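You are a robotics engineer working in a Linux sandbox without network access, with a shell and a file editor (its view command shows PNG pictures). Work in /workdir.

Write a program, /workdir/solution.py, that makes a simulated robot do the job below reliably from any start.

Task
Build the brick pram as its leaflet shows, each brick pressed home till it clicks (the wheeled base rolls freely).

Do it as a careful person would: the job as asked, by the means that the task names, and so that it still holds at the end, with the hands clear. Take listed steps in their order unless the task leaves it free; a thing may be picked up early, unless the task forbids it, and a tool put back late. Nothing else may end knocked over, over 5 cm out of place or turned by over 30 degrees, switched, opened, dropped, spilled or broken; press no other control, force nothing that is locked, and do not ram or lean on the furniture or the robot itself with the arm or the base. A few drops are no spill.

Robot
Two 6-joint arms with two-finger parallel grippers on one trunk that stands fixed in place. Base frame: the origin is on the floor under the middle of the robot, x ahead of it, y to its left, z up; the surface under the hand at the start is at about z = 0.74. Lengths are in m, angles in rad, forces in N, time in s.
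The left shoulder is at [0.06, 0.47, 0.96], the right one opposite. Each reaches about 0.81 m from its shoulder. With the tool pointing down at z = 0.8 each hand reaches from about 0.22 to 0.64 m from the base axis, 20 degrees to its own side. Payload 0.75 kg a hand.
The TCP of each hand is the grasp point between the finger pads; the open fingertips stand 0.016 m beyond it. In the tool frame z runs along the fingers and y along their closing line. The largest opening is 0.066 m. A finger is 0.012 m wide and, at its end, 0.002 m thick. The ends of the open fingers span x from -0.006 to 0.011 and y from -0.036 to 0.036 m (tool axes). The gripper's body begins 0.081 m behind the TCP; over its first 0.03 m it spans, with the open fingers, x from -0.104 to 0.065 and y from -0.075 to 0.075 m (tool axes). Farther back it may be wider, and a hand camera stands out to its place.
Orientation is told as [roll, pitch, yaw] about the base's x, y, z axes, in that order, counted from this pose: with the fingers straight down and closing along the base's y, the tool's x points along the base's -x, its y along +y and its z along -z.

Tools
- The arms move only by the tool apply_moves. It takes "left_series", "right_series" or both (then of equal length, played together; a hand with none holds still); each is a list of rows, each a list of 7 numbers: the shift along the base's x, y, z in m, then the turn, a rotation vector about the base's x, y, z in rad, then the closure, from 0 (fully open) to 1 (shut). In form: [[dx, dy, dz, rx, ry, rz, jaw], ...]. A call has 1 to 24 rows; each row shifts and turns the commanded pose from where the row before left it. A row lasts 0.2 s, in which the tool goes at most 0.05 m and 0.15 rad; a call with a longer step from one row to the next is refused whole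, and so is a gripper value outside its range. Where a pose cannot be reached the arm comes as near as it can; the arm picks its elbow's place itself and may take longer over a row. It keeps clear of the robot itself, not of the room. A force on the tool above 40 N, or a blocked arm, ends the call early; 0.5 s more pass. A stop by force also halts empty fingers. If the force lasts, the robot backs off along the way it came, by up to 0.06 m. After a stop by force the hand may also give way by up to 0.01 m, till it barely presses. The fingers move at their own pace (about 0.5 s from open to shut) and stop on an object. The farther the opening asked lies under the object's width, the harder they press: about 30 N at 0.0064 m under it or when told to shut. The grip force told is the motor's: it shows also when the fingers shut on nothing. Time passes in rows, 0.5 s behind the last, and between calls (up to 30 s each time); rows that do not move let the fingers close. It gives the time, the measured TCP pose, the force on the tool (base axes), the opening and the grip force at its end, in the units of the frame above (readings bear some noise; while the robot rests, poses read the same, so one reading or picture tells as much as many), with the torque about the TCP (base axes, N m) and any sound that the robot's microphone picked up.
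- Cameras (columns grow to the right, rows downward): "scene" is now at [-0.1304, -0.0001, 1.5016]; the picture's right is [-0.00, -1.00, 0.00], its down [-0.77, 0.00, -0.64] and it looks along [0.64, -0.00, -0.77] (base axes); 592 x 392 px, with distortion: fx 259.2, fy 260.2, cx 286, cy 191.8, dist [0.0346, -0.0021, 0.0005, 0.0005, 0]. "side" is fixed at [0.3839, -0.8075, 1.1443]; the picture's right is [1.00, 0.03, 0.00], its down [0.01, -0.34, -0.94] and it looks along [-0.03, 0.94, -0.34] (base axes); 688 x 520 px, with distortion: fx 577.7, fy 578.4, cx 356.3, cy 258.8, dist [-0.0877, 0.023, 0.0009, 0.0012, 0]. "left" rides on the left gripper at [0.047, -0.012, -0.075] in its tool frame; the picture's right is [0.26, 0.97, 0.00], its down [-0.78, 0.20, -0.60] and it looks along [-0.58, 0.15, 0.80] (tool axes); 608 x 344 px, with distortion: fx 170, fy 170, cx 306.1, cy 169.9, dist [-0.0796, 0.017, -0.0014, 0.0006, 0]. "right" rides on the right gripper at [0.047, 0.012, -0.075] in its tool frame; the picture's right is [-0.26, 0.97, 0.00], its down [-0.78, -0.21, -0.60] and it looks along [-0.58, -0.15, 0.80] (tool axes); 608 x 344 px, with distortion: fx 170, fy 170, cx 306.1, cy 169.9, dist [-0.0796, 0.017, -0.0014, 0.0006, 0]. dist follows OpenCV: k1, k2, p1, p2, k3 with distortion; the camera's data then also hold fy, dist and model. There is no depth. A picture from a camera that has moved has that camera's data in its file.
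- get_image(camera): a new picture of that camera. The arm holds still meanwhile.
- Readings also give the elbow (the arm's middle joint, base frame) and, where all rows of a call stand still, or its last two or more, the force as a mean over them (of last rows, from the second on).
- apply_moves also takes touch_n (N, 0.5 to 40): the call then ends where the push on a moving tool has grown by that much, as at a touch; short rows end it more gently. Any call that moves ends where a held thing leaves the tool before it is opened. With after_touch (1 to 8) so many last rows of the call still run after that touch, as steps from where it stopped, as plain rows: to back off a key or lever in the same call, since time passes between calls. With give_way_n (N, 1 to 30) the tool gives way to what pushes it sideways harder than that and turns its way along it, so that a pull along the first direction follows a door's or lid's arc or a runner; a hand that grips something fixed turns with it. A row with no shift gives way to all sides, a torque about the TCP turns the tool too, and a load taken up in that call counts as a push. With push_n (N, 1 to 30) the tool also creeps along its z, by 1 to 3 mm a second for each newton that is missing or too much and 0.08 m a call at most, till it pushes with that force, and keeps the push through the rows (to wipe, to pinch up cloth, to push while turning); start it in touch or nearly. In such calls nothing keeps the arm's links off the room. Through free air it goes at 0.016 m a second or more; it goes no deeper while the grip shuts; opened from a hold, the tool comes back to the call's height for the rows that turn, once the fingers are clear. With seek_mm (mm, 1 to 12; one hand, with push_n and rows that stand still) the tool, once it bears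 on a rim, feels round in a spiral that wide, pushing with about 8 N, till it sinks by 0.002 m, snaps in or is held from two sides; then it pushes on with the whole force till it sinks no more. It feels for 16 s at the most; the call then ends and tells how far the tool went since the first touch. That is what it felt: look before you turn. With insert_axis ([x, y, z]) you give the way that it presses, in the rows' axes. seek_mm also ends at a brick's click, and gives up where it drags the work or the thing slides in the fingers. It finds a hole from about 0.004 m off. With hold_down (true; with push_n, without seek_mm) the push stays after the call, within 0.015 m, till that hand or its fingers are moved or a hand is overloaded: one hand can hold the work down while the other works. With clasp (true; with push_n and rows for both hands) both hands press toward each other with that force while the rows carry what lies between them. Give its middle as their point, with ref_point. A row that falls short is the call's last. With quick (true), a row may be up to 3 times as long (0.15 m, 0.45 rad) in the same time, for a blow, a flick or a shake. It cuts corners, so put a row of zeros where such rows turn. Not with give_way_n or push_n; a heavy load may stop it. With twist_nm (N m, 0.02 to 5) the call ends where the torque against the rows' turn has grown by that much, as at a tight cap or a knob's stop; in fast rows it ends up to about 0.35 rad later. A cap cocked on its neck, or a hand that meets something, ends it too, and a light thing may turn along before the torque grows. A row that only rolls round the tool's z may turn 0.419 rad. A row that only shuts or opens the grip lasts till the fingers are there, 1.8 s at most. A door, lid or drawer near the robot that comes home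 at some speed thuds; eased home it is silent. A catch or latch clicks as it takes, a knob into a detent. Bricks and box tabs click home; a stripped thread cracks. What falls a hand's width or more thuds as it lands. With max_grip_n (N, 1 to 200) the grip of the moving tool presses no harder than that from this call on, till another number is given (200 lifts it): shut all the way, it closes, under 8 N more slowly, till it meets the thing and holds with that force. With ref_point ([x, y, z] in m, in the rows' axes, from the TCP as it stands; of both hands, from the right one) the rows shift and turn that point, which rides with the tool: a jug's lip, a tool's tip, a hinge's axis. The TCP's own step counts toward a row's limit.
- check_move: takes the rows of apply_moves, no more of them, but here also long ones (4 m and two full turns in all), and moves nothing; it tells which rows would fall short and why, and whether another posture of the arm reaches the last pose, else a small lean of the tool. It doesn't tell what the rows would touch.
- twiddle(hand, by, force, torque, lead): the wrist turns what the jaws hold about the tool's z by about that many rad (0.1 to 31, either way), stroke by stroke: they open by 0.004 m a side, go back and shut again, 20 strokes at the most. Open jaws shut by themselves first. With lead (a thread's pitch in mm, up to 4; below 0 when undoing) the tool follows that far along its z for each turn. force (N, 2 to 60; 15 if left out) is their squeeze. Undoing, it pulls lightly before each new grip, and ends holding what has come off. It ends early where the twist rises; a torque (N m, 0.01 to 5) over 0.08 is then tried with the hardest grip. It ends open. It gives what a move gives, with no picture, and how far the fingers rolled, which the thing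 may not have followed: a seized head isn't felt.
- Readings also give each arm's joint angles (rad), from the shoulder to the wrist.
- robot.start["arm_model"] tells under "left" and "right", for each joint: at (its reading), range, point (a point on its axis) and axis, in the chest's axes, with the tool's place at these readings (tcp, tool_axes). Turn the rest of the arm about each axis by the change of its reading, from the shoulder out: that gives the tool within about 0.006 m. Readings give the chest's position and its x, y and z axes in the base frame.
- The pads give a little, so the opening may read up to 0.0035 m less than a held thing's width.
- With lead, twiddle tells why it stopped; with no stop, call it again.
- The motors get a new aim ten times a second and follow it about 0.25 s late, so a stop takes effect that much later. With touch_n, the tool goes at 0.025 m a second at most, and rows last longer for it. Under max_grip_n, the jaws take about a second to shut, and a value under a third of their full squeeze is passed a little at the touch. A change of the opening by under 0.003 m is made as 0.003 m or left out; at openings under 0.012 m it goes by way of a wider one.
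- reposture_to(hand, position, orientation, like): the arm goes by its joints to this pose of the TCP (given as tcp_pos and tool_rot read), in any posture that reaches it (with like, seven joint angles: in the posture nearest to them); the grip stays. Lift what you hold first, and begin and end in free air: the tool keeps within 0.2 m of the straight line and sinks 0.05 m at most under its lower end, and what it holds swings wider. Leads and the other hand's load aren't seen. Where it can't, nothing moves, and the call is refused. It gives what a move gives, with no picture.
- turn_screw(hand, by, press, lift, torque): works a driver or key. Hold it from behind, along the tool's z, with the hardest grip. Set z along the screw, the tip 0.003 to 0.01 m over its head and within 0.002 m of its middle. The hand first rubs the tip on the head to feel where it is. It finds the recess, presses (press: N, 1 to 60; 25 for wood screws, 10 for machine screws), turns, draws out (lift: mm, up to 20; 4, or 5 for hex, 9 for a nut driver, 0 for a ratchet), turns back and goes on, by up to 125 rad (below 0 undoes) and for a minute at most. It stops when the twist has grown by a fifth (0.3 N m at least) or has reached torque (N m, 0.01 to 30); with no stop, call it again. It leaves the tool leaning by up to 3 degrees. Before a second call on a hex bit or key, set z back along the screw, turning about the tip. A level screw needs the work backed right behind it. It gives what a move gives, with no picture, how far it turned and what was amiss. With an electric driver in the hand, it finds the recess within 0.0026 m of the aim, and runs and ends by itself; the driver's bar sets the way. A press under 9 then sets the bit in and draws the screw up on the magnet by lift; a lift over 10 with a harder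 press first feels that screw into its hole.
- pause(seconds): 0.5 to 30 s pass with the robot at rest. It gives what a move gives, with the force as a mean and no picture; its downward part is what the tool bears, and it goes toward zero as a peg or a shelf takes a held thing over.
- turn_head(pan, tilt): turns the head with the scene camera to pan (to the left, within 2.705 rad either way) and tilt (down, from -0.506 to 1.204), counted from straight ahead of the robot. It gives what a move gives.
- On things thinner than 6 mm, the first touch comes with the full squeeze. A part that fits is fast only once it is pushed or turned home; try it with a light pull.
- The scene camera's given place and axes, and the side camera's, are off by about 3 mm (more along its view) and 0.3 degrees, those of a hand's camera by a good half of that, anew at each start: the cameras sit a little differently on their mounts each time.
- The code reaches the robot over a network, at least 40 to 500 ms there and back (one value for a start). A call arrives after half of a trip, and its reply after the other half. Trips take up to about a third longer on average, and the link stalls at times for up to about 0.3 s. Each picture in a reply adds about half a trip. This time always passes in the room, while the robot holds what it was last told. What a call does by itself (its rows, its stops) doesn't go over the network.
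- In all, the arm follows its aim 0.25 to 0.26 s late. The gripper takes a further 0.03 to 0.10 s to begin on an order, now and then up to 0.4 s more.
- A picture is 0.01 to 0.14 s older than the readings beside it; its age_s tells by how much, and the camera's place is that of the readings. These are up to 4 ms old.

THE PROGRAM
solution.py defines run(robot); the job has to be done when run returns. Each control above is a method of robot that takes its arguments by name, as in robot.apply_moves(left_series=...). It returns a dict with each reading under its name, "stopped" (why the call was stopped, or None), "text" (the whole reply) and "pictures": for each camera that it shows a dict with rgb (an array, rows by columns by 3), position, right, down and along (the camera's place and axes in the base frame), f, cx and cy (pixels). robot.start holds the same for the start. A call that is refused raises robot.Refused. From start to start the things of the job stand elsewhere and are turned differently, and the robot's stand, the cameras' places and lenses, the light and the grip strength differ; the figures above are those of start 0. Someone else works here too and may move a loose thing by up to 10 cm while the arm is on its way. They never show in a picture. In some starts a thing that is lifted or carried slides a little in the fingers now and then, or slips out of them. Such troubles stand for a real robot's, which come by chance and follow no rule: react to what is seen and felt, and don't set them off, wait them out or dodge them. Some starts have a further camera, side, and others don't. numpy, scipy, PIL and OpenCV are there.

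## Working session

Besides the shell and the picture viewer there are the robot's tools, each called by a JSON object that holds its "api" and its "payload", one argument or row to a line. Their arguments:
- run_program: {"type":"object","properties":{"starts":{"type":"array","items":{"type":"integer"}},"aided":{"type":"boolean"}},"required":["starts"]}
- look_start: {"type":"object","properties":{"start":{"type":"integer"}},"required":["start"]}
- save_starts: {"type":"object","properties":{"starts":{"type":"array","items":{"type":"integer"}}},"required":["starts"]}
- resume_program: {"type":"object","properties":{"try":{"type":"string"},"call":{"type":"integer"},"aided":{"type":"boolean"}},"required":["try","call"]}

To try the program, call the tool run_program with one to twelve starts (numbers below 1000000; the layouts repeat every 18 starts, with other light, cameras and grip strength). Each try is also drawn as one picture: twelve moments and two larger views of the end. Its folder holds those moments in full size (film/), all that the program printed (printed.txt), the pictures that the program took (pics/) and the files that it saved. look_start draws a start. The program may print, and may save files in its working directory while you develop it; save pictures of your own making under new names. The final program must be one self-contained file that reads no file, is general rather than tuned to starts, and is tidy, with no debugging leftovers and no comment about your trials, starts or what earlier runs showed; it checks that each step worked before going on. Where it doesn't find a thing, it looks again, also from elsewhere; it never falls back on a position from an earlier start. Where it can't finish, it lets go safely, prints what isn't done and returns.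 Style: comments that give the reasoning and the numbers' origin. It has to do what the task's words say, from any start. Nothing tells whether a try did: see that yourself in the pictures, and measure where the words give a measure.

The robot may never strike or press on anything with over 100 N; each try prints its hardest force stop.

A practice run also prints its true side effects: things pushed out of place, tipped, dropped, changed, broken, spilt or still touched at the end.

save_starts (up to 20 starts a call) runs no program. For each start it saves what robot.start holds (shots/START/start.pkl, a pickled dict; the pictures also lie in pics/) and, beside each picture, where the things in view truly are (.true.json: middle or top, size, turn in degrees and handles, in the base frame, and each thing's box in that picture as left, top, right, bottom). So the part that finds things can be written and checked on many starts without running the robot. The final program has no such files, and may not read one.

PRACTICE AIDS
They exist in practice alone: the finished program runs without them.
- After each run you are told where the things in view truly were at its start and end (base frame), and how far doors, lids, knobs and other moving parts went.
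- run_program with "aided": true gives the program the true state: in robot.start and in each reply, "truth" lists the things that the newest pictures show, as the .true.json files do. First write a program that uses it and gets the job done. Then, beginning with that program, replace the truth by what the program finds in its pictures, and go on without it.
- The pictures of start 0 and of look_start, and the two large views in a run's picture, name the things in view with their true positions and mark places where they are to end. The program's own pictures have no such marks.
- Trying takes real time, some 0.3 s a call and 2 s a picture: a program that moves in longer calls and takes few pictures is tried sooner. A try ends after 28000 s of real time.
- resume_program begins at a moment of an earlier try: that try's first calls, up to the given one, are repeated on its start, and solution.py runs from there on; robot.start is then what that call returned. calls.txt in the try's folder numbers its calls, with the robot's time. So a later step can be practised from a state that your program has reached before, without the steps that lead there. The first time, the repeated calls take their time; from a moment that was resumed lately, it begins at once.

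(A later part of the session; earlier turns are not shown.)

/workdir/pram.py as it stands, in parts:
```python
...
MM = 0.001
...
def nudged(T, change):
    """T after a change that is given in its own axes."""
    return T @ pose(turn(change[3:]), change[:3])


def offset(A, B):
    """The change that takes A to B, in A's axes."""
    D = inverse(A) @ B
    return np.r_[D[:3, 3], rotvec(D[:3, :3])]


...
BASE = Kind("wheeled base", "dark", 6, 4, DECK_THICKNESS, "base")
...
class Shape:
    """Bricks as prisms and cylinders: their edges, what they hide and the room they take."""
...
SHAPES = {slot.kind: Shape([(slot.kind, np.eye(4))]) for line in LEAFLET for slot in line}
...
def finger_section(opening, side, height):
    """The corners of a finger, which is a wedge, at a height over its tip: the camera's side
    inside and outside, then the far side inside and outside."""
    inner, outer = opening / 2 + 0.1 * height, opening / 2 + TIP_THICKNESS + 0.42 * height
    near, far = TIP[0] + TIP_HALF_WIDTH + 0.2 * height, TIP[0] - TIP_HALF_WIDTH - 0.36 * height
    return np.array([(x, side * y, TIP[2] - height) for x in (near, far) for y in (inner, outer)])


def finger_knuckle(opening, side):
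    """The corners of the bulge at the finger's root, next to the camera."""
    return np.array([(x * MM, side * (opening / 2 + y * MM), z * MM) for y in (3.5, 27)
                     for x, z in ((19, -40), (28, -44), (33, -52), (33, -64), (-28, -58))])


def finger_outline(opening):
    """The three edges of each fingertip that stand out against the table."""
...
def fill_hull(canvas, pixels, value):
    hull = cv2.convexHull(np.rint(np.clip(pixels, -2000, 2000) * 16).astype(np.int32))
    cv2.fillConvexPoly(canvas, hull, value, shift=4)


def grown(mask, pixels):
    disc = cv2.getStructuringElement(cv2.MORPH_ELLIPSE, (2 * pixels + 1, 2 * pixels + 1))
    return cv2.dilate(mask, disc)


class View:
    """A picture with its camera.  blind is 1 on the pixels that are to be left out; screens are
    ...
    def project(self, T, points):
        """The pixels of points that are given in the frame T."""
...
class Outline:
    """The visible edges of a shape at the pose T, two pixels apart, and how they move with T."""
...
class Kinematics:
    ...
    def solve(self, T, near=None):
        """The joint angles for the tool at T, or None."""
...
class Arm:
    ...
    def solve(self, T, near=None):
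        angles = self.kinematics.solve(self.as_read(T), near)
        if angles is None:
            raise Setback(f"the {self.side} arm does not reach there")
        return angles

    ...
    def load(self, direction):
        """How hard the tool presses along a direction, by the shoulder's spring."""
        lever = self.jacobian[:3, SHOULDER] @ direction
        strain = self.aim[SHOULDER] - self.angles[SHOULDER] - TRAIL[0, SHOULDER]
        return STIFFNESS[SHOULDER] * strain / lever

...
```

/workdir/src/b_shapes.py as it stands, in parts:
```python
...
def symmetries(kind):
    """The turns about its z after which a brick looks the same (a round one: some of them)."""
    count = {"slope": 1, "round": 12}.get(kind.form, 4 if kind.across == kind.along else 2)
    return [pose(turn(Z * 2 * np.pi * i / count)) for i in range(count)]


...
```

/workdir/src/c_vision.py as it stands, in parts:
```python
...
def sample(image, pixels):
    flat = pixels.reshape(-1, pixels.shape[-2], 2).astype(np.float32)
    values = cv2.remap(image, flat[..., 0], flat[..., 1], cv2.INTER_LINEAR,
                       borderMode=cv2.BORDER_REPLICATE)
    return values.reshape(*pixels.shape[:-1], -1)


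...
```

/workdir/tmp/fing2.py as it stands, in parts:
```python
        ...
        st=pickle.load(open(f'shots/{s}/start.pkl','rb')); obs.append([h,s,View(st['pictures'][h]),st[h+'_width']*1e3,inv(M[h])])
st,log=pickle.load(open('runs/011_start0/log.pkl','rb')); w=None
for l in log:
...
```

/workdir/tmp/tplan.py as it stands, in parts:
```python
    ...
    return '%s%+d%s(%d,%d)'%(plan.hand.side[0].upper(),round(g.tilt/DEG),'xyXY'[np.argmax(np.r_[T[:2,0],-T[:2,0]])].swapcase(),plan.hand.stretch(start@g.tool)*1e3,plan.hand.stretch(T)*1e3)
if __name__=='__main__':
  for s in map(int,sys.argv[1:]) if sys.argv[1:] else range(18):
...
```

```bash
cd /workdir; ls runs/018_start0; wc runs/018_start0/trace.txt; head -150 runs/018_start0/trace.txt | cut -c1-200
```

```text
calls.txt
film
film.png
log.pkl
pics
printed.txt
solution.py
state_39.pkl
state_6.pkl
trace.txt
  649  9016 63795 runs/018_start0/trace.txt
  survey 6 13/14 worst 7mm 5deg pram -8 -2 -2deg
== call 6 real 7s: left wheeled base -> None tilt 20 camside [0.9 0. ] stretch 509
   mount left   1.27   0.71  -1.90  -0.01   0.01   0.00
    9 near entry 10.0 level True  lean [ 2.396 -1.053  0.   ] bias [-5.342 -5.391  0.463]
   mount left   1.23   0.72  -1.78  -0.00   0.02   0.01
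    11 pick  -1.27  -0.44  18.21  -0.14   0.28   0.06  lean [ 1.966 -0.723 -0.003] bias [-6.123 -5.026  0.041]
       step      .       17.1/ 18.0 -13.2/-12.8  -8.0/ -6.5      .        5.1/  5.9
   mount left   1.28   0.67  -1.91   0.00   0.02  -0.00
    13 pick   2.26  -2.04  13.42   0.06  -0.27  -0.07  lean [ 2.258 -0.983 -0.   ] bias [-5.81  -5.217  0.872]
       step      .           .           .        6.8/  5.1   5.4/  7.4      .     
   mount left   1.27   0.65  -1.86   0.01   0.01  -0.03
    15 pick   1.16  -1.20  12.56   0.22   0.13   0.32  lean [ 2.251 -0.883 -0.002] bias [-6.169 -4.79   0.577]
       sink 6.1
   mount left   1.29   0.67  -1.94   0.02   0.01  -0.02
    17 pick   0.02  -0.54   7.86   0.33   0.47   0.56  lean [ 2.237 -0.978 -0.   ] bias [-6.049 -4.685  0.917]
   mount left   0.88   0.60  -0.65   0.04  -0.00  -0.04
    19 pick  -0.50  -0.18  -0.86   0.12  -0.06  -0.02  lean [ 2.129 -0.958  0.   ] bias [-6.234 -4.515  0.622]
  survey 39 13/14 worst 7mm 5deg pram -7 2 1deg
== call 39 real 61s: left white 2x4 -> [0. 0. 0.] tilt 20 camside [-0.  -0.9] stretch 474
   mount left   1.26   0.80  -1.93  -0.01   0.01   0.05
    41 near entry 12.6 level True  lean [ 2.081 -0.081 -0.016] bias [-4.095  2.934 -3.74 ]
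    43 pick   2.60   0.97  24.61   0.61   0.08  -0.38  lean [ 2.471 -0.183 -0.014] bias [-3.981  2.363 -3.254]
    45 pick   2.26   0.51  24.09   0.68  -0.29  -0.54  lean [ 2.444 -0.381 -0.01 ] bias [-4.179  1.947 -2.431]
    47 pick  -0.15   0.41  23.00   0.28   0.15  -0.17  lean [ 2.464 -0.445 -0.008] bias [-3.852  1.958 -2.261]
    50 pick   1.96   0.96   3.11   0.30  -0.72  -0.14  lean [ 2.237 -0.259 -0.012] bias [-4.256  1.974 -2.099]
       step      .        7.5/  0.2      .      -13.1/-13.5  -2.6/ -7.1  13.4/ 12.9
    52 pick   0.69   0.87   1.95   0.62  -0.23  -0.06  lean [ 2.28  -0.359 -0.01 ] bias [-4.543  2.017 -2.34 ]
       step      .        5.7/  2.4      .           .           .        5.7/  8.4
    54 pick   0.48   0.38   1.35   0.36  -0.23  -0.04  lean [ 2.034 -0.253 -0.011] bias [-4.276  1.996 -1.951]
       step   9.3/ 11.1      .           .      -30.3/-11.7 -11.0/-14.6  44.1/ 26.6
    56 pick   1.73   0.26   0.40   0.70   0.43   0.38  lean [ 2.225 -0.245 -0.012] bias [-4.04   1.66  -1.996]
    61 gap   -4.48   2.80  20.90   0.46  -0.10  -1.07 load  2.4  held  -0.35   1.28  -0.04  -0.79   0.90  -0.19  lean [ 2.967 -1.133]
    63 gap   -0.23   1.07  13.25  -0.08  -0.10   0.35 load  1.7  held  -0.34   1.33   0.01  -0.68   0.89  -0.09  lean [ 2.861 -1.168]
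    65 gap   -1.45   0.99   7.38   0.04   0.32  -0.31 load  2.6  held  -0.36   1.29   0.01  -0.78   0.92  -0.03  lean [ 2.946 -1.131]
       step      .        7.2/  9.0  -9.8/ -9.1  -4.4/ -7.5      .        7.3/ 10.6
    67 gap    0.23   0.57   6.04  -0.03   0.44   0.10 load  0.7  held  -0.40   1.28  -0.01  -0.86   1.04   0.00  lean [ 2.666 -1.134]
       step      .           .           .        4.6/  2.4  -3.5/  0.2  -7.3/ -1.8
    69 gap    0.16   0.17   6.21   0.00   0.42   0.08 load  0.3  held  -0.40   1.33   0.02  -0.70   1.05  -0.01  lean [ 2.638 -1.203]
       sink 4.1
    71 gap   -0.08  -0.19   4.56   0.09   0.31   0.27 load  3.1  held  -0.40   1.33   0.03  -0.68   1.03  -0.01  lean [ 2.779 -1.269]
       step  -2.8/ -0.7      .           .           .           .           .     
    73 gap   -0.08  -0.20   4.47  -0.03   0.25   0.29 load  2.6  held  -0.41   1.32   0.03  -0.70   1.05  -0.01  lean [ 2.683 -1.302]
       step  -2.8/ -0.7      .           .           .           .           .     
    75 gap   -0.12  -0.21   4.44  -0.05   0.26   0.29 load  2.5  held  -0.44   1.31   0.03  -0.71   1.13   0.01  lean [ 2.759 -1.356]
       step  -2.8/ -0.2      .           .           .           .           .     
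    77 gap   -0.11  -0.19   4.40  -0.11   0.20   0.31 load  2.4  held  -0.42   1.33   0.02  -0.72   1.08   0.01  lean [ 2.731 -1.319]
       step  -2.8/ -0.6      .           .           .           .           .     
    79 gap   -0.12  -0.22   4.36  -0.21   0.27   0.32 load  2.2  held  -0.45   1.30  -0.00  -0.77   1.13   0.03  lean [ 2.699 -1.275]
       step  -2.9/ -1.0      .           .           .           .           .     
    81 gap   -0.15  -0.22   4.35  -0.15   0.33   0.34 load  2.0  held  -0.47   1.31  -0.00  -0.74   1.21   0.02  lean [ 2.718 -1.272]
       step  -2.8/ -2.3      .           .           .           .           .     
   land -> False
       sink -2.3
    85 gap   -0.15  -0.19   4.34  -0.22   0.47   0.34 load -19.8  held  -0.48   1.32  -0.00  -0.74   1.21   0.03  lean [ 2.772 -0.986]
       step      .       -3.6/ -1.6      .       -1.7/ -2.8      .       -6.1/-10.5
    87 gap   -0.15  -0.22   4.35  -0.22   0.42   0.35 load -19.3  held  -0.47   1.30   0.01  -0.77   1.17   0.03  lean [ 2.803 -0.644]
       step      .       -3.5/ -1.2      .       -1.7/ -6.9      .       -6.1/ -0.4
    89 gap   -0.14  -0.23   4.33  -0.23   0.49   0.35 load -20.0  held  -0.47   1.30  -0.00  -0.78   1.18   0.04  lean [ 2.562 -0.394]
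       step      .       -3.6/ -2.1      .       -1.6/ -2.7      .       -6.4/ -8.8
    91 gap   -0.10  -0.22   4.34  -0.20   0.44   0.36 load -20.3  held  -0.44   1.32   0.03  -0.76   1.09   0.07  lean [ 2.601 -0.011]
       step      .       -3.5/ -5.5      .       -1.3/ -7.2      .       -6.6/ -2.1
    93 gap   -0.14  -0.25   4.38  -0.23   0.29   0.35 load -19.0  held  -0.44   1.29   0.01  -0.83   1.08   0.06  lean [2.693 0.355]
       step      .       -3.4/ -1.0      .       -1.7/ -1.5      .       -5.5/ -7.5
    95 gap   -0.15  -0.22   4.30  -0.32   0.39   0.35 load -20.5  held  -0.47   1.30  -0.01  -0.80   1.14   0.06  lean [2.557 0.617]
       step      .       -3.5/ -3.4      .       -1.7/ -2.0      .       -5.9/ -7.0
    97 gap   -0.17  -0.23   4.29  -0.34   0.56   0.36 load -20.1  held  -0.51   1.29  -0.04  -0.85   1.26   0.09  lean [2.613 0.913]
       step      .       -3.6/ -7.8      .       -1.9/  4.0      .       -6.9/-15.0
    99 gap   -0.21  -0.21   4.31  -0.30   0.42   0.37 load -18.1  held  -0.52   1.31  -0.07  -0.81   1.21   0.09  lean [3.223 1.42 ]
       step      .       -3.6/ -2.4      .       -2.2/ -1.8      .       -6.2/ -4.5
    101 gap   -0.17  -0.18   4.23  -0.26   0.50   0.33 load -19.4  held  -0.51   1.34  -0.08  -0.71   1.23   0.06  lean [3.143 1.6  ]
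       sink 2.1
    103 gap   -0.17  -0.19   4.17  -0.40   0.52   0.35 load  1.5  held  -0.51   1.31  -0.09  -0.78   1.20   0.09  lean [3.166 1.665]
       step  -2.4/ -3.3      .           .           .           .           .     
    105 gap   -0.12  -0.21   4.18  -0.35   0.55   0.34 load  0.9  held  -0.49   1.31  -0.07  -0.77   1.16   0.07  lean [3.014 1.762]
    107 gap   -0.13  -0.23   4.18  -0.44   0.55   0.34 load -1.1  held  -0.49   1.28  -0.07  -0.87   1.16   0.09  lean [2.846 1.799]
    109 gap   -0.16  -0.23   4.24  -0.37   0.57   0.39 load -2.8  held  -0.51   1.29  -0.06  -0.84   1.22   0.13  lean [2.725 1.588]
    111 gap   -0.17  -0.24   4.27  -0.35   0.49   0.38 load -4.1  held  -0.49   1.29  -0.05  -0.85   1.17   0.12  lean [2.525 1.384]
    113 gap   -0.17  -0.27   4.20  -0.52   0.59   0.38 load -5.5  held  -0.51   1.25  -0.10  -0.96   1.23   0.14  lean [2.707 1.676]
   land -> False
       sink -2.4
    117 gap   -0.16  -0.23   4.27  -0.31   0.44   0.36 load -18.9  held  -0.49   1.31  -0.10  -0.82   1.13   0.12  lean [3.003 1.712]
       step      .       -3.6/ -3.3      .       -1.8/ -1.5      .       -6.4/ -4.8
    119 gap   -0.17  -0.20   4.26  -0.29   0.56   0.37 load -19.4  held  -0.51   1.33  -0.09  -0.76   1.20   0.12  lean [3.042 1.988]
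       step      .       -3.7/ -2.5      .       -1.8/ -2.3      .       -7.1/ -7.4
    121 gap   -0.26  -0.25   4.12  -0.50   0.82   0.38 load -19.9  held  -0.61   1.27  -0.24  -0.94   1.49   0.13  lean [3.048 2.252]
       step   3.2/  5.8  -5.2/ -9.1      .      -17.2/-16.0      .        5.3/ 11.4
    123 gap   -0.35  -0.27   4.16  -0.42   0.85   0.34 load -17.8  held  -0.67   1.27  -0.29  -0.98   1.61   0.10  lean [3.324 3.03 ]
       step      .       -4.1/ -3.1      .       -3.6/ -1.3      .       -7.0/ -3.9
    125 gap   -0.25  -0.19   4.22  -0.30   0.74   0.33 load -18.9  held  -0.59   1.34  -0.15  -0.76   1.45   0.09  lean [3.353 3.329]
       step      .       -3.9/ -4.9      .       -2.6/ -0.1      .       -6.9/-10.8
    127 gap   -0.35  -0.26   4.13  -0.53   0.93   0.35 load -18.3  held  -0.68   1.26  -0.28  -0.98   1.66   0.11  lean [3.552 3.656]
       step   6.0/  4.1  -4.4/ -4.8  -2.3/  1.4 -27.0/-22.7      .       14.9/  5.9
    129 gap   -0.27  -0.24   4.19  -0.51   0.83   0.36 load -18.3  held  -0.62   1.27  -0.24  -0.96   1.53   0.13  lean [3.023 4.448]
       step   3.4/  2.2  -5.0/ -8.3      .      -17.7/-11.4      .        5.9/  4.5
    131 gap   -0.32  -0.25   4.20  -0.46   0.84   0.34 load -16.8  held  -0.66   1.27  -0.30  -0.98   1.62   0.13  lean [3.196 5.011]
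       step      .       -4.0/ -4.1      .       -3.3/ -4.6      .       -7.4/-12.0
    133 gap   -0.34  -0.32   4.08  -0.78   1.05   0.36 load -17.3  held  -0.71   1.19  -0.36  -1.23   1.74   0.16  lean [3.305 5.719]
       sink 2.0
    135 gap   -0.31  -0.29   4.10  -0.66   1.08   0.37 load  1.5  held  -0.70   1.23  -0.30  -1.08   1.70   0.17  lean [2.972 6.022]
       step  -2.5/ -3.1      .           .           .           .           .     
    137 gap   -0.22  -0.24   4.14  -0.57   1.01   0.33 load  1.6  held  -0.63   1.26  -0.27  -0.98   1.55   0.14  lean [2.931 6.132]
       step  -2.4/ -2.5      .           .           .           .           .     
    139 gap   -0.26  -0.21   4.13  -0.56   0.98   0.40 load -0.0  held  -0.65   1.29  -0.28  -0.97   1.54   0.19  lean [2.52  5.698]
    141 gap   -0.26  -0.23   4.11  -0.53   0.97   0.36 load -1.7  held  -0.65   1.28  -0.30  -0.97   1.54   0.16  lean [2.591 5.642]
    143 gap   -0.28  -0.23   4.09  -0.56   0.99   0.37 load -3.2  held  -0.67   1.28  -0.33  -0.98   1.57   0.17  lean [2.534 5.68 ]
    145 gap   -0.32  -0.29   4.04  -0.69   1.02   0.38 load -4.7  held  -0.69   1.23  -0.36  -1.11   1.64   0.17  lean [2.677 5.72 ]
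   land -> False
       sink -2.6
    149 gap   -0.33  -0.24   4.09  -0.61   1.08   0.37 load -18.0  held  -0.70   1.27  -0.36  -1.05   1.71   0.16  lean [2.758 5.809]
       step   7.2/  7.9  -5.5/ -3.2      .      -30.1/-28.6  -3.2/ -5.4  16.4/ 12.6
    151 gap   -0.30  -0.21   4.17  -0.47   0.95   0.31 load -18.4  held  -0.66   1.29  -0.28  -0.89   1.60   0.12  lean [2.366 6.948]
       step   6.0/  4.5  -5.0/ -3.1      .      -25.3/-20.4  -2.5/ -1.9  13.6/  8.6
    153 gap   -0.31  -0.22   4.15  -0.49   1.06   0.31 load -18.9  held  -0.67   1.29  -0.29  -0.90   1.67   0.12  lean [2.033 7.755]
       step   6.7/  8.4  -5.1/ -5.3      .      -28.1/-32.4  -2.6/ -3.2  15.7/ 24.9
    155 gap   -0.39  -0.26   4.04  -0.51   1.20   0.34 load -18.3  held  -0.75   1.26  -0.42  -0.99   1.83   0.14  lean [1.711 8.818]
       step   7.4/ 10.3  -5.3/ -6.4      .      -31.1/-39.4  -2.6/ -5.2  17.3/ 27.8
    157 gap   -0.31  -0.18   4.29  -0.21   0.89   0.31 load -17.8  held  -0.64   1.34  -0.23  -0.74   1.57   0.12  lean [ 1.3   10.144]
       step      .       -4.0/ -4.8      .       -3.1/ -3.2      .       -6.8/ -4.5
    159 gap   -0.28  -0.33   4.12  -0.67   0.99   0.38 load -17.6  held  -0.65   1.20  -0.33  -1.14   1.57   0.21  lean [ 1.42  10.623]
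       step   6.1/  2.9  -4.9/ -3.9      .      -27.9/-23.1      .       13.8/  9.0
    161 gap   -0.22  -0.33   4.26  -0.66   0.95   0.34 load -18.3  held  -0.61   1.19  -0.17  -1.11   1.49   0.18  lean [ 0.971 11.479]
       step   6.4/  4.6  -4.5/ -2.1      .      -28.2/-24.3      .       15.0/ 10.6
    163 gap   -0.15  -0.31   4.40  -0.46   0.73   0.33 load -19.2  held  -0.52   1.23  -0.08  -0.97   1.29   0.17  lean [ 0.423 12.161]
       step   4.7/  4.2  -4.0/ -5.6      .      -20.4/-23.0      .        9.3/ 12.4
    165 gap   -0.11  -0.27   4.50  -0.23   0.66   0.26 load -18.0  held  -0.48   1.28  -0.04  -0.81   1.22   0.10  lean [ 0.35  13.091]
       sink 2.4
    167 gap   -0.13  -0.27   4.27  -0.55   0.75   0.35 load  1.4  held  -0.52   1.25  -0.15  -0.94   1.23   0.20  lean [-0.083 13.38 ]
    169 gap   -0.13  -0.31   4.31  -0.64   0.74   0.37 load -1.3  held  -0.52   1.21  -0.12  -1.03   1.24   0.21  lean [-0.178 13.308]
    171 gap   -0.13  -0.26   4.37  -0.49   0.73   0.32 load -2.9  held  -0.51   1.26  -0.07  -0.91   1.24   0.18  lean [-0.237 13.215]
    173 gap   -0.16  -0.32   4.28  -0.65   0.76   0.36 load -4.2  held  -0.53   1.21  -0.17  -1.08   1.28   0.20  lean [-0.415 13.101]
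    175 gap   -0.11  -0.26   4.39  -0.50   0.63   0.35 load -5.9  held  -0.48   1.26  -0.07  -0.92   1.16   0.20  lean [-0.263 13.185]
    177 gap   -0.12  -0.27   4.40  -0.35   0.74   0.30 load -7.2  held  -0.50   1.27  -0.08  -0.84   1.24   0.16  lean [-0.326 13.069]
   land -> False
       sink -2.3
    181 gap   -0.06  -0.29   4.47  -0.32   0.63   0.28 load -18.3  held  -0.45   1.26  -0.02  -0.84   1.10   0.14  lean [-0.523 12.929]
       step      .       -3.4/ -2.8      .       -1.2/-11.3      .       -6.9/  0.3
    183 gap   -0.05  -0.30   4.43  -0.40   0.60   0.33 load -18.6  held  -0.46   1.23  -0.06  -0.92   1.06   0.20  lean [-0.577 13.551]
       step   4.2/  4.6  -3.6/ -4.6      .      -17.0/-16.9      .        6.8/  6.2
    185 gap   -0.09  -0.30   4.44  -0.30   0.48   0.28 load -18.0  held  -0.44   1.24  -0.10  -0.85   1.04   0.13  lean [-0.616 14.223]
       step      .       -3.4/ -3.4      .       -1.4/ -4.3      .       -6.3/ -8.1
    187 gap   -0.15  -0.40   4.28  -0.66   0.79   0.32 load -18.2  held  -0.54   1.13  -0.23  -1.17   1.29   0.19  lean [-0.565 14.696]
       step   6.4/  7.6  -3.9/ -4.5      .      -26.0/-21.8      .       13.8/ 15.5
    189 gap   -0.24  -0.47   4.21  -0.86   0.78   0.41 load -17.9  held  -0.59   1.07  -0.35  -1.42   1.40   0.27  lean [-0.567 15.449]
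       step   6.8/  7.0  -3.8/ -1.3      .      -28.4/-27.2      .       13.4/ 12.6
    191 gap   -0.16  -0.40   4.34  -0.63   0.58   0.38 load -19.1  held  -0.49   1.14  -0.19  -1.17   1.18   0.23  lean [-1.049 16.409]
       step   4.7/  5.1  -3.4/ -4.2      .      -19.5/-20.2      .        7.3/ 11.9
    193 gap   -0.06  -0.38   4.38  -0.57   0.45   0.33 load -18.3  held  -0.44   1.16  -0.16  -1.09   0.97   0.21  lean [-1.088 17.35 ]
       step      .       -3.6/ -2.5      .       -2.8/-11.4   1.7/  1.8  -7.0/ -0.3
    195 gap   -0.03  -0.34   4.34  -0.54   0.39   0.33 load -18.9  held  -0.41   1.19  -0.15  -1.01   0.91   0.21  lean [-1.346 17.846]
       step      .       -3.3/ -4.7      .           .           .       -9.0/ -7.9
```

```bash
cd /workdir; ls runs/018_start0/pics | head -20; cat tmp/sheet.py; sed -n 55,90p runs/018_start0/calls.txt | cut -c1-250
```

```text
000_left.json
000_left.png
000_right.json
000_right.png
000_scene.json
000_scene.png
000_side.json
000_side.png
007_scene.json
007_scene.png
011_left.json
011_left.png
013_left.json
013_left.png
016_left.json
016_left.png
018_left.json
018_left.png
020_left.json
020_left.png
import sys,glob,cv2,numpy as np
run=sys.argv[1] if len(sys.argv)>1 and sys.argv[1]!='-' else sorted(glob.glob('runs/*'))[-1]
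pat=sys.argv[2] if len(sys.argv)>2 else '*'
a,b=(int(sys.argv[3]),int(sys.argv[4])) if len(sys.argv)>4 else (0,12)
F=[f for f in sorted(glob.glob(run+'/pics/'+pat+'.png'),key=lambda f:int(f.split('/')[-1].split('_')[0])) if '/000_' not in f][a:b]
ims=[]
for f in F:
    im=cv2.imread(f); im=cv2.resize(im,(608,344)); cv2.putText(im,f.split('/')[-1],(5,20),0,0.6,(0,255,255),2); ims.append(im)
while len(ims)%3: ims.append(ims[0]*0)
cv2.imwrite('tmp/a.png',np.vstack([np.hstack(ims[i:i+3]) for i in range(0,len(ims),3)]))
55 83.2 s apply_moves
56 83.6 s get_image
57 85.7 s apply_moves
58 87.4 s apply_moves
59 87.9 s get_image
60 91.6 s apply_moves
61 92.0 s get_image
62 93.8 s apply_moves
63 94.3 s get_image
64 95.7 s apply_moves
65 96.2 s get_image
66 97.6 s apply_moves
67 98.0 s get_image
68 99.3 s apply_moves
69 99.7 s get_image
70 101.3 s apply_moves
71 101.7 s get_image
72 103.2 s apply_moves
73 103.7 s get_image
74 105.0 s apply_moves
75 105.5 s get_image
76 106.9 s apply_moves
77 107.3 s get_image
78 108.8 s apply_moves
79 109.2 s get_image
80 110.5 s apply_moves
81 110.9 s get_image
82 112.2 s apply_moves
83 113.7 s apply_moves
84 114.8 s apply_moves
85 115.2 s get_image
86 116.5 s apply_moves
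87 117.0 s get_image
88 118.4 s apply_moves
89 118.7 s get_image
90 120.2 s apply_moves
```

View /workdir/runs/018_start0/film.png

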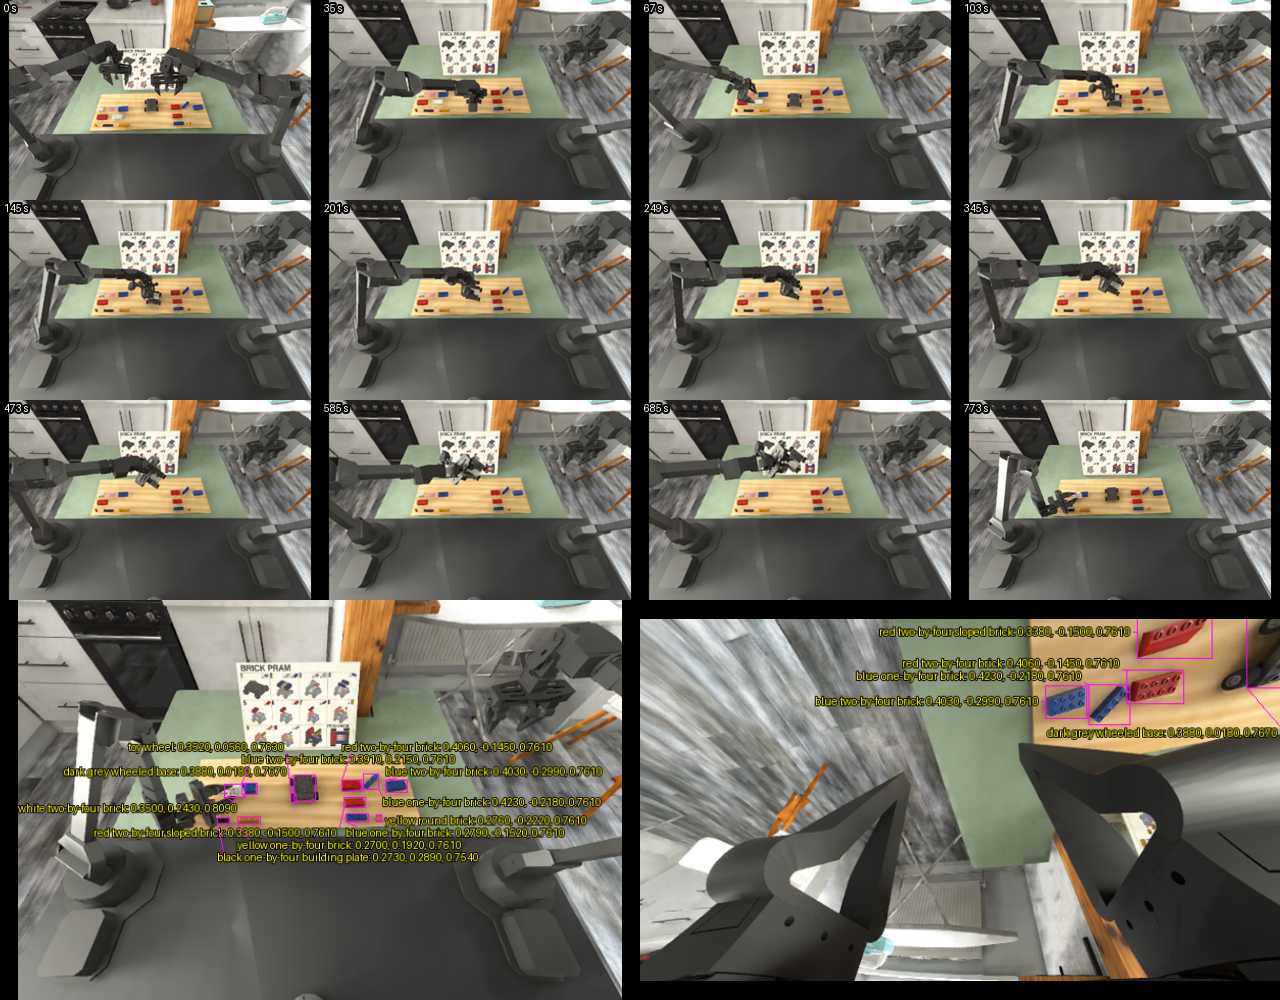

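```bash
cd /workdir; cat > tmp/ov.py <<'EOF'
"""overlay of logged locate results: ov.py RUN call [call...]"""
import sys,pickle,json,glob,cv2,numpy as np
sys.path.insert(0,'/workdir')
from pram import *
import pram
KINDS={k.name:k for k in list(SHAPES)}
def loadpic(run,call,cam):
    # pics are numbered by call (+offset)
    m=PICS(run)
    f=m[call]
    d=json.load(open(f[:-4]+'.json')) if glob.glob(f[:-4]+'.json') else json.load(open(run+'/pics/000_%s.json'%cam))
    d['rgb']=cv2.imread(f)[...,::-1].copy()
    return d
_P={}
def PICS(run):
    if run not in _P:
        F=[f for f in sorted(glob.glob(run+'/pics/*.png'),key=lambda f:int(f.split('/')[-1].split('_')[0])) if '/000_' not in f]
        C=[int(l.split()[0]) for l in open(run+'/calls.txt') if 'get_image' in l]
        _P[run]=dict(zip(C[len(C)-len(F):],F))
    return _P[run]
def shapeof(e):
    if e['key']=='pram': return Shape([(BASE,np.eye(4))]+[(KINDS[n],p) for n,p in e['built']])
    if e['key']=='fingers': return finger_outline(e['width'])
    return SHAPES[KINDS[e['key']]]
def viewof(run,e):
    v=View(loadpic(run,e['call'],e['cam'])); v.pose=e['vpose']
    if e['key']!='fingers':
        for side in (-1,1):
            wedge=np.vstack([finger_section(e['width'],side,h) for h in (0,62*MM)])
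            for c in (wedge,finger_knuckle(e['width'],side)): fill_hull(v.blind,v.project(e['tool'],c),1)
        v.blind=grown(v.blind,3)
    v.screens=[(shapeof(dict(e,key=k)),b,c) for k,b,c in e['screens']]
    return v
def draw(run,es,S=4,box=None):
    v=viewof(run,es[0]); im=cv2.resize(v.image[...,::-1].astype(np.uint8),None,fx=S,fy=S,interpolation=cv2.INTER_CUBIC); P=[]
    for e,col in zip(es,[(0,255,0),(0,0,255),(255,0,255),(0,255,255)]*9):
        if e['key']=='fingers': continue
        v=viewof(run,e); o=Outline(v,shapeof(e),e['T']); P.append(o.pixels)
        for p in o.pixels: cv2.circle(im,tuple(np.rint((p+0.5)*S-0.5).astype(int)),1,col,-1)
    P=np.vstack(P); c=(P.min(0)+P.max(0))/2; w,h=box or (240,200)
    M=np.float32([[1,0,-int((c[0]-w/2)*S)],[0,1,-int((c[1]-h/2)*S)]])
    im=cv2.warpAffine(im,M,(w*S,h*S)); cv2.putText(im,str(es[0]['call']),(5,25),0,0.8,(0,255,255),2)
    return im
if __name__=='__main__':
    run=sys.argv[1] if sys.argv[1]!='-' else sorted(glob.glob('runs/*'))[-1]
    run=glob.glob(run if '/' in run else 'runs/%s*'%run)[0]
    LOG=pickle.load(open(run+'/log.pkl','rb'))[0]
    calls=list(map(int,sys.argv[2:])); S=4 if len(calls)<=2 else 3
    ims=[draw(run,[e for k,e in LOG if k=='loc' and e['call']==c],S) for c in calls]
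    if len(ims)>1 and len(ims)%2: ims.append(ims[0]*0)
    cv2.imwrite('tmp/a.png',ims[0] if len(ims)==1 else np.vstack([np.hstack(ims[i:i+2]) for i in range(0,len(ims),2)]))
EOF
rm -f tmp/a.png; python tmp/ov.py 018 69 71
python - <<'EOF'
import pickle,sys
sys.path.insert(0,'/workdir')
from pram import *
LOG=pickle.load(open('runs/018_start0/log.pkl','rb'))[0]
for k,e in LOG:
    if k=='look' and e['call'] in (65,69,71,77,81,85,87,103,167):
        print(e['call'],[(t) for t in e['truth'] if 'white two-by-four' in str(t) or 'wheeled' in str(t)] if isinstance(e['truth'],list) else e['truth'])
EOF
```

```text
65 [{'name': 'dark grey wheeled base', 'centre': [0.337, 0.001, 0.767], 'size': [0.096, 0.09, 0.036], 'yaw': -3.0, 'tilt': 0, 'foot_top_z': [0.749, 0.785]}, {'name': 'white two-by-four brick', 'centre': [0.336, 0.002, 0.799], 'size': [0.064, 0.032, 0.023], 'yaw': 87.0, 'tilt': 0, 'foot_top_z': [0.787, 0.811]}]
69 [{'name': 'dark grey wheeled base', 'centre': [0.337, 0.001, 0.767], 'size': [0.096, 0.09, 0.036], 'yaw': -3.0, 'tilt': 0, 'foot_top_z': [0.749, 0.785]}, {'name': 'white two-by-four brick', 'centre': [0.337, 0.001, 0.798], 'size': [0.064, 0.032, 0.023], 'yaw': 87.0, 'tilt': 0, 'foot_top_z': [0.786, 0.81]}]
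71 [{'name': 'dark grey wheeled base', 'centre': [0.338, 0.001, 0.767], 'size': [0.096, 0.09, 0.036], 'yaw': -3.0, 'tilt': 0, 'foot_top_z': [0.749, 0.785]}, {'name': 'white two-by-four brick', 'centre': [0.338, 0.001, 0.796], 'size': [0.064, 0.032, 0.023], 'yaw': 87.0, 'tilt': 0, 'foot_top_z': [0.784, 0.808]}]
77 [{'name': 'dark grey wheeled base', 'centre': [0.339, 0.001, 0.767], 'size': [0.096, 0.09, 0.036], 'yaw': -3.0, 'tilt': 0, 'foot_top_z': [0.749, 0.785]}, {'name': 'white two-by-four brick', 'centre': [0.339, 0.001, 0.796], 'size': [0.064, 0.032, 0.023], 'yaw': 87.0, 'tilt': 0, 'foot_top_z': [0.784, 0.808]}]
81 [{'name': 'dark grey wheeled base', 'centre': [0.34, 0.001, 0.767], 'size': [0.096, 0.09, 0.036], 'yaw': -3.0, 'tilt': 0, 'foot_top_z': [0.749, 0.785]}, {'name': 'white two-by-four brick', 'centre': [0.34, 0.001, 0.796], 'size': [0.064, 0.032, 0.023], 'yaw': 87.0, 'tilt': 1, 'foot_top_z': [0.784, 0.808]}]
85 [{'name': 'dark grey wheeled base', 'centre': [0.342, 0.001, 0.768], 'size': [0.096, 0.09, 0.036], 'yaw': -3.0, 'tilt': 0, 'foot_top_z': [0.749, 0.786]}, {'name': 'white two-by-four brick', 'centre': [0.342, 0.001, 0.797], 'size': [0.064, 0.032, 0.023], 'yaw': 87.0, 'tilt': 1, 'foot_top_z': [0.785, 0.809]}]
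87 [{'name': 'dark grey wheeled base', 'centre': [0.343, 0.002, 0.768], 'size': [0.096, 0.09, 0.036], 'yaw': -4.0, 'tilt': 1, 'foot_top_z': [0.749, 0.787]}, {'name': 'white two-by-four brick', 'centre': [0.342, 0.002, 0.797], 'size': [0.064, 0.032, 0.023], 'yaw': 86.0, 'tilt': 1, 'foot_top_z': [0.785, 0.809]}]
103 [{'name': 'dark grey wheeled base', 'centre': [0.346, 0.0, 0.777], 'size': [0.096, 0.09, 0.036], 'yaw': -7.0, 'tilt': 3, 'foot_top_z': [0.757, 0.798]}, {'name': 'white two-by-four brick', 'centre': [0.345, 0.001, 0.806], 'size': [0.064, 0.032, 0.023], 'yaw': 83.0, 'tilt': 3, 'foot_top_z': [0.794, 0.819]}]
167 [{'name': 'dark grey wheeled base', 'centre': [0.363, 0.003, 0.811], 'size': [0.096, 0.09, 0.036], 'yaw': -13.0, 'tilt': 15, 'foot_top_z': [0.777, 0.844]}, {'name': 'white two-by-four brick', 'centre': [0.356, 0.002, 0.839], 'size': [0.064, 0.032, 0.023], 'yaw': 78.0, 'tilt': 15, 'foot_top_z': [0.821, 0.857]}]
```

View /workdir/tmp/a.png

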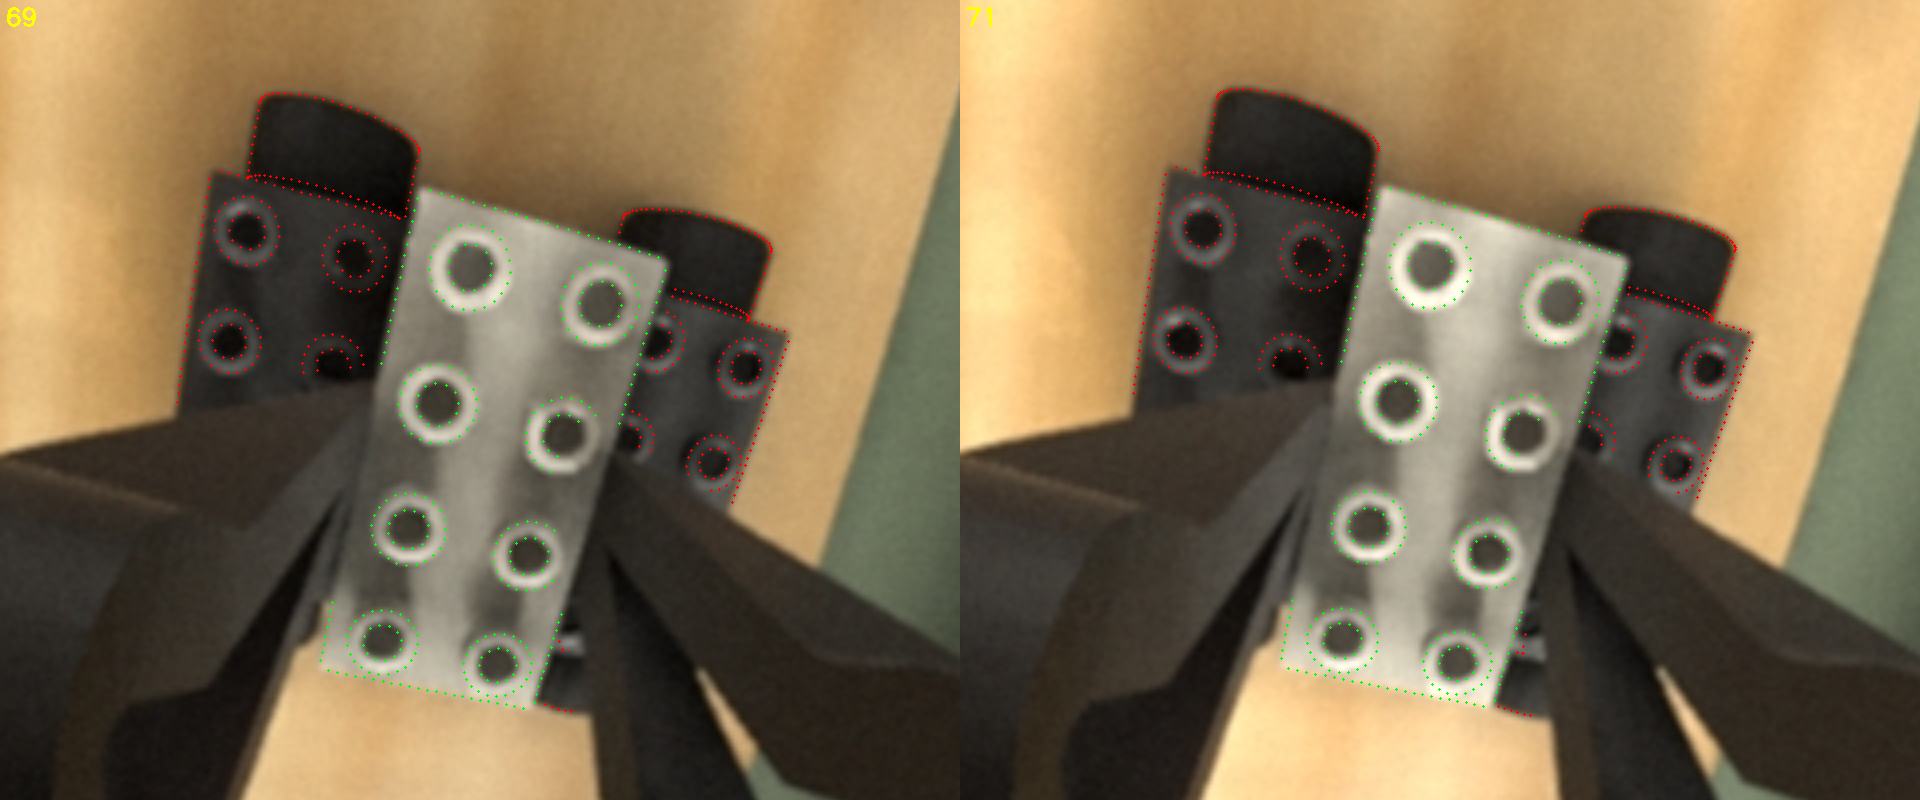

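```bash
cd /workdir; cat > tmp/tb.py <<'EOF'
import sys; sys.path.insert(0,'/workdir/tmp')
from ov import *
np.set_printoptions(precision=2,suppress=True,linewidth=200)
def refine2(view, shape, T, guess, sigma, trust4=(1,.3,.5,.5), bleed=0, gamma=1):
    prior = np.diag(np.r_[1 / sigma ** 2, 1/max(bleed,1e-5)**2])
    b=0
    img=view.image
    if gamma!=1: img=(255*(img/255)**gamma).astype(np.float32)
    for reach in (2.5, 1.5, 1.5):
        outline = Outline(view, shape, T)
        steps = np.arange(-reach - 1.5, reach + 1.6, 0.5)
        across = outline.pixels[:, None] + steps[:, None] * outline.normals[:, None]
        profile = sum(sample(img, across + i * outline.tangents[:, None]) for i in (-1, 0, 1)) / 3
        d=(profile[:, 3:] + profile[:, 2:-1] - profile[:, 1:-2] - profile[:, :-3])/2
        slope = np.linalg.norm(d, axis=2)
        if gamma!=1:
            m=np.maximum(profile.mean((1,2)),2)/255
            slope=slope/(gamma*m**(1-1/gamma))[:,None]
        before, here, after = slope[:, :-2], slope[:, 1:-1], slope[:, 2:]
        peaks = (steps[1:-4] + steps[4:-1]) / 2 + 0.25 * (before - after) / np.minimum(before - 2 * here + after, -1e-6)
        strength = ((here >= before) & (here > after)) * here ** 2 / (here ** 2 + 12 ** 2)
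        sign=np.tanh(d[:,1:-1].sum(2)/20)
        trust = np.array(trust4)[outline.sorts]
        motion, change = outline.motion_across, np.zeros(6)
        for width in reach * np.array([0.6, 0.45, 0.33, 0.33]):
            miss = (peaks - b*sign - (motion @ change)[:, None]) / width
            weights = strength * np.exp(-0.5 * np.minimum(miss ** 2, 50))
            total = weights.sum(1)
            wanted = (weights * peaks).sum(1) / (total + 1e-9)
            sg=(weights * sign).sum(1) / (total + 1e-9)
            M=np.c_[motion,sg]
            weighted = M.T * np.minimum(total, 1) * trust / max(1, 2 * width) ** 2
            x = np.linalg.solve(weighted @ M + prior, weighted @ wanted + prior @ np.r_[offset(T, guess),0])
            change,b=x[:6],x[6]
        T = nudged(T, change)
    res=wanted-M@x; w=np.minimum(total,1)
    return T,b,[np.sqrt((res**2*w)[outline.sorts==s].sum()/max(w[outline.sorts==s].sum(),1e-9)) for s in range(4)]
if __name__=='__main__':
  run='runs/018_start0'; LOG=pickle.load(open(run+'/log.pkl','rb'))[0]
  for name,kw in [('as is',{}),('gamma2.2',dict(gamma=2.2)),('bleed',dict(bleed=1)),('holes',dict(trust4=(0.01,.01,1,.01))),('holes+bleed',dict(trust4=(0.01,.01,1,.01),bleed=1)),('studs+bleed',dict(trust4=(0.01,1,1,.01),bleed=1)),('lines+bleed',dict(trust4=(1,.01,.01,.5),bleed=1)),('gamma+bleed',dict(gamma=2.2,bleed=1))]:
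    G=[];B=[]
    for c in range(71,103,2):
        es=[e for k,e in LOG if k=='loc' and e['call']==c]
        if len(es)<2: continue
        R=[refine2(viewof(run,e),shapeof(e),e['T'],e['guess'],e['sigma']*3,**kw) for e in es]
        g=offset(R[1][0],R[0][0]); 
        if abs(g[5])>1: g=offset(R[1][0],R[0][0]@symmetries(WHITE_2X4)[1])
        G.append(np.r_[g[:3]*1e3,g[3:]/DEG]); B.append([R[0][1],R[1][1],*R[0][2],*R[1][2]])
    print('%12s'%name,np.mean(G,0),np.std(G,0),np.mean(B,0))
EOF
python tmp/tb.py
```

```text
       as is [-0.14 -0.21  4.35 -0.2   0.39  0.33] [0.03 0.02 0.09 0.12 0.11 0.03] [ 0.   -0.    0.18  0.33  0.3   0.    0.25  0.29  0.27  0.32]
    gamma2.2 [ 0.17 -0.13  3.72  0.62 -0.88  0.16] [0.05 0.02 0.07 0.13 0.16 0.03] [0.   0.   0.14 0.36 0.58 0.   0.17 0.29 0.43 0.37]
       bleed [-0.17 -0.24  4.33 -0.15  0.52  0.32] [0.04 0.02 0.1  0.14 0.13 0.03] [ 0.1  -0.12  0.2   0.33  0.25  0.    0.19  0.29  0.3   0.33]
       holes [-0.26 -0.38  4.   -0.56  0.49  0.17] [0.06 0.07 0.15 0.15 0.18 0.03] [0.   0.   0.24 0.34 0.29 0.   0.35 0.27 0.21 0.41]
 holes+bleed [-0.25 -0.33  3.87 -0.45  0.22  0.13] [0.06 0.04 0.13 0.12 0.19 0.03] [0.28 0.08 0.41 0.31 0.16 0.   0.39 0.27 0.2  0.39]
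 studs+bleed [-0.11 -0.14  3.57 -0.17 -0.23  0.07] [0.06 0.06 0.11 0.16 0.22 0.03] [0.24 0.1  0.52 0.27 0.2  0.   0.41 0.28 0.21 0.4 ]
 lines+bleed [-0.15 -0.11  4.1  -0.73  0.14  0.43] [0.05 0.02 0.11 0.1  0.29 0.03] [-0.11 -0.18  0.15  0.38  0.36  0.    0.15  0.32  0.38  0.33]
 gamma+bleed [-0.04 -0.22  4.47  0.39  0.21  0.19] [0.04 0.03 0.1  0.17 0.11 0.04] [0.42 0.25 0.15 0.33 0.27 0.   0.2  0.29 0.34 0.36]
```

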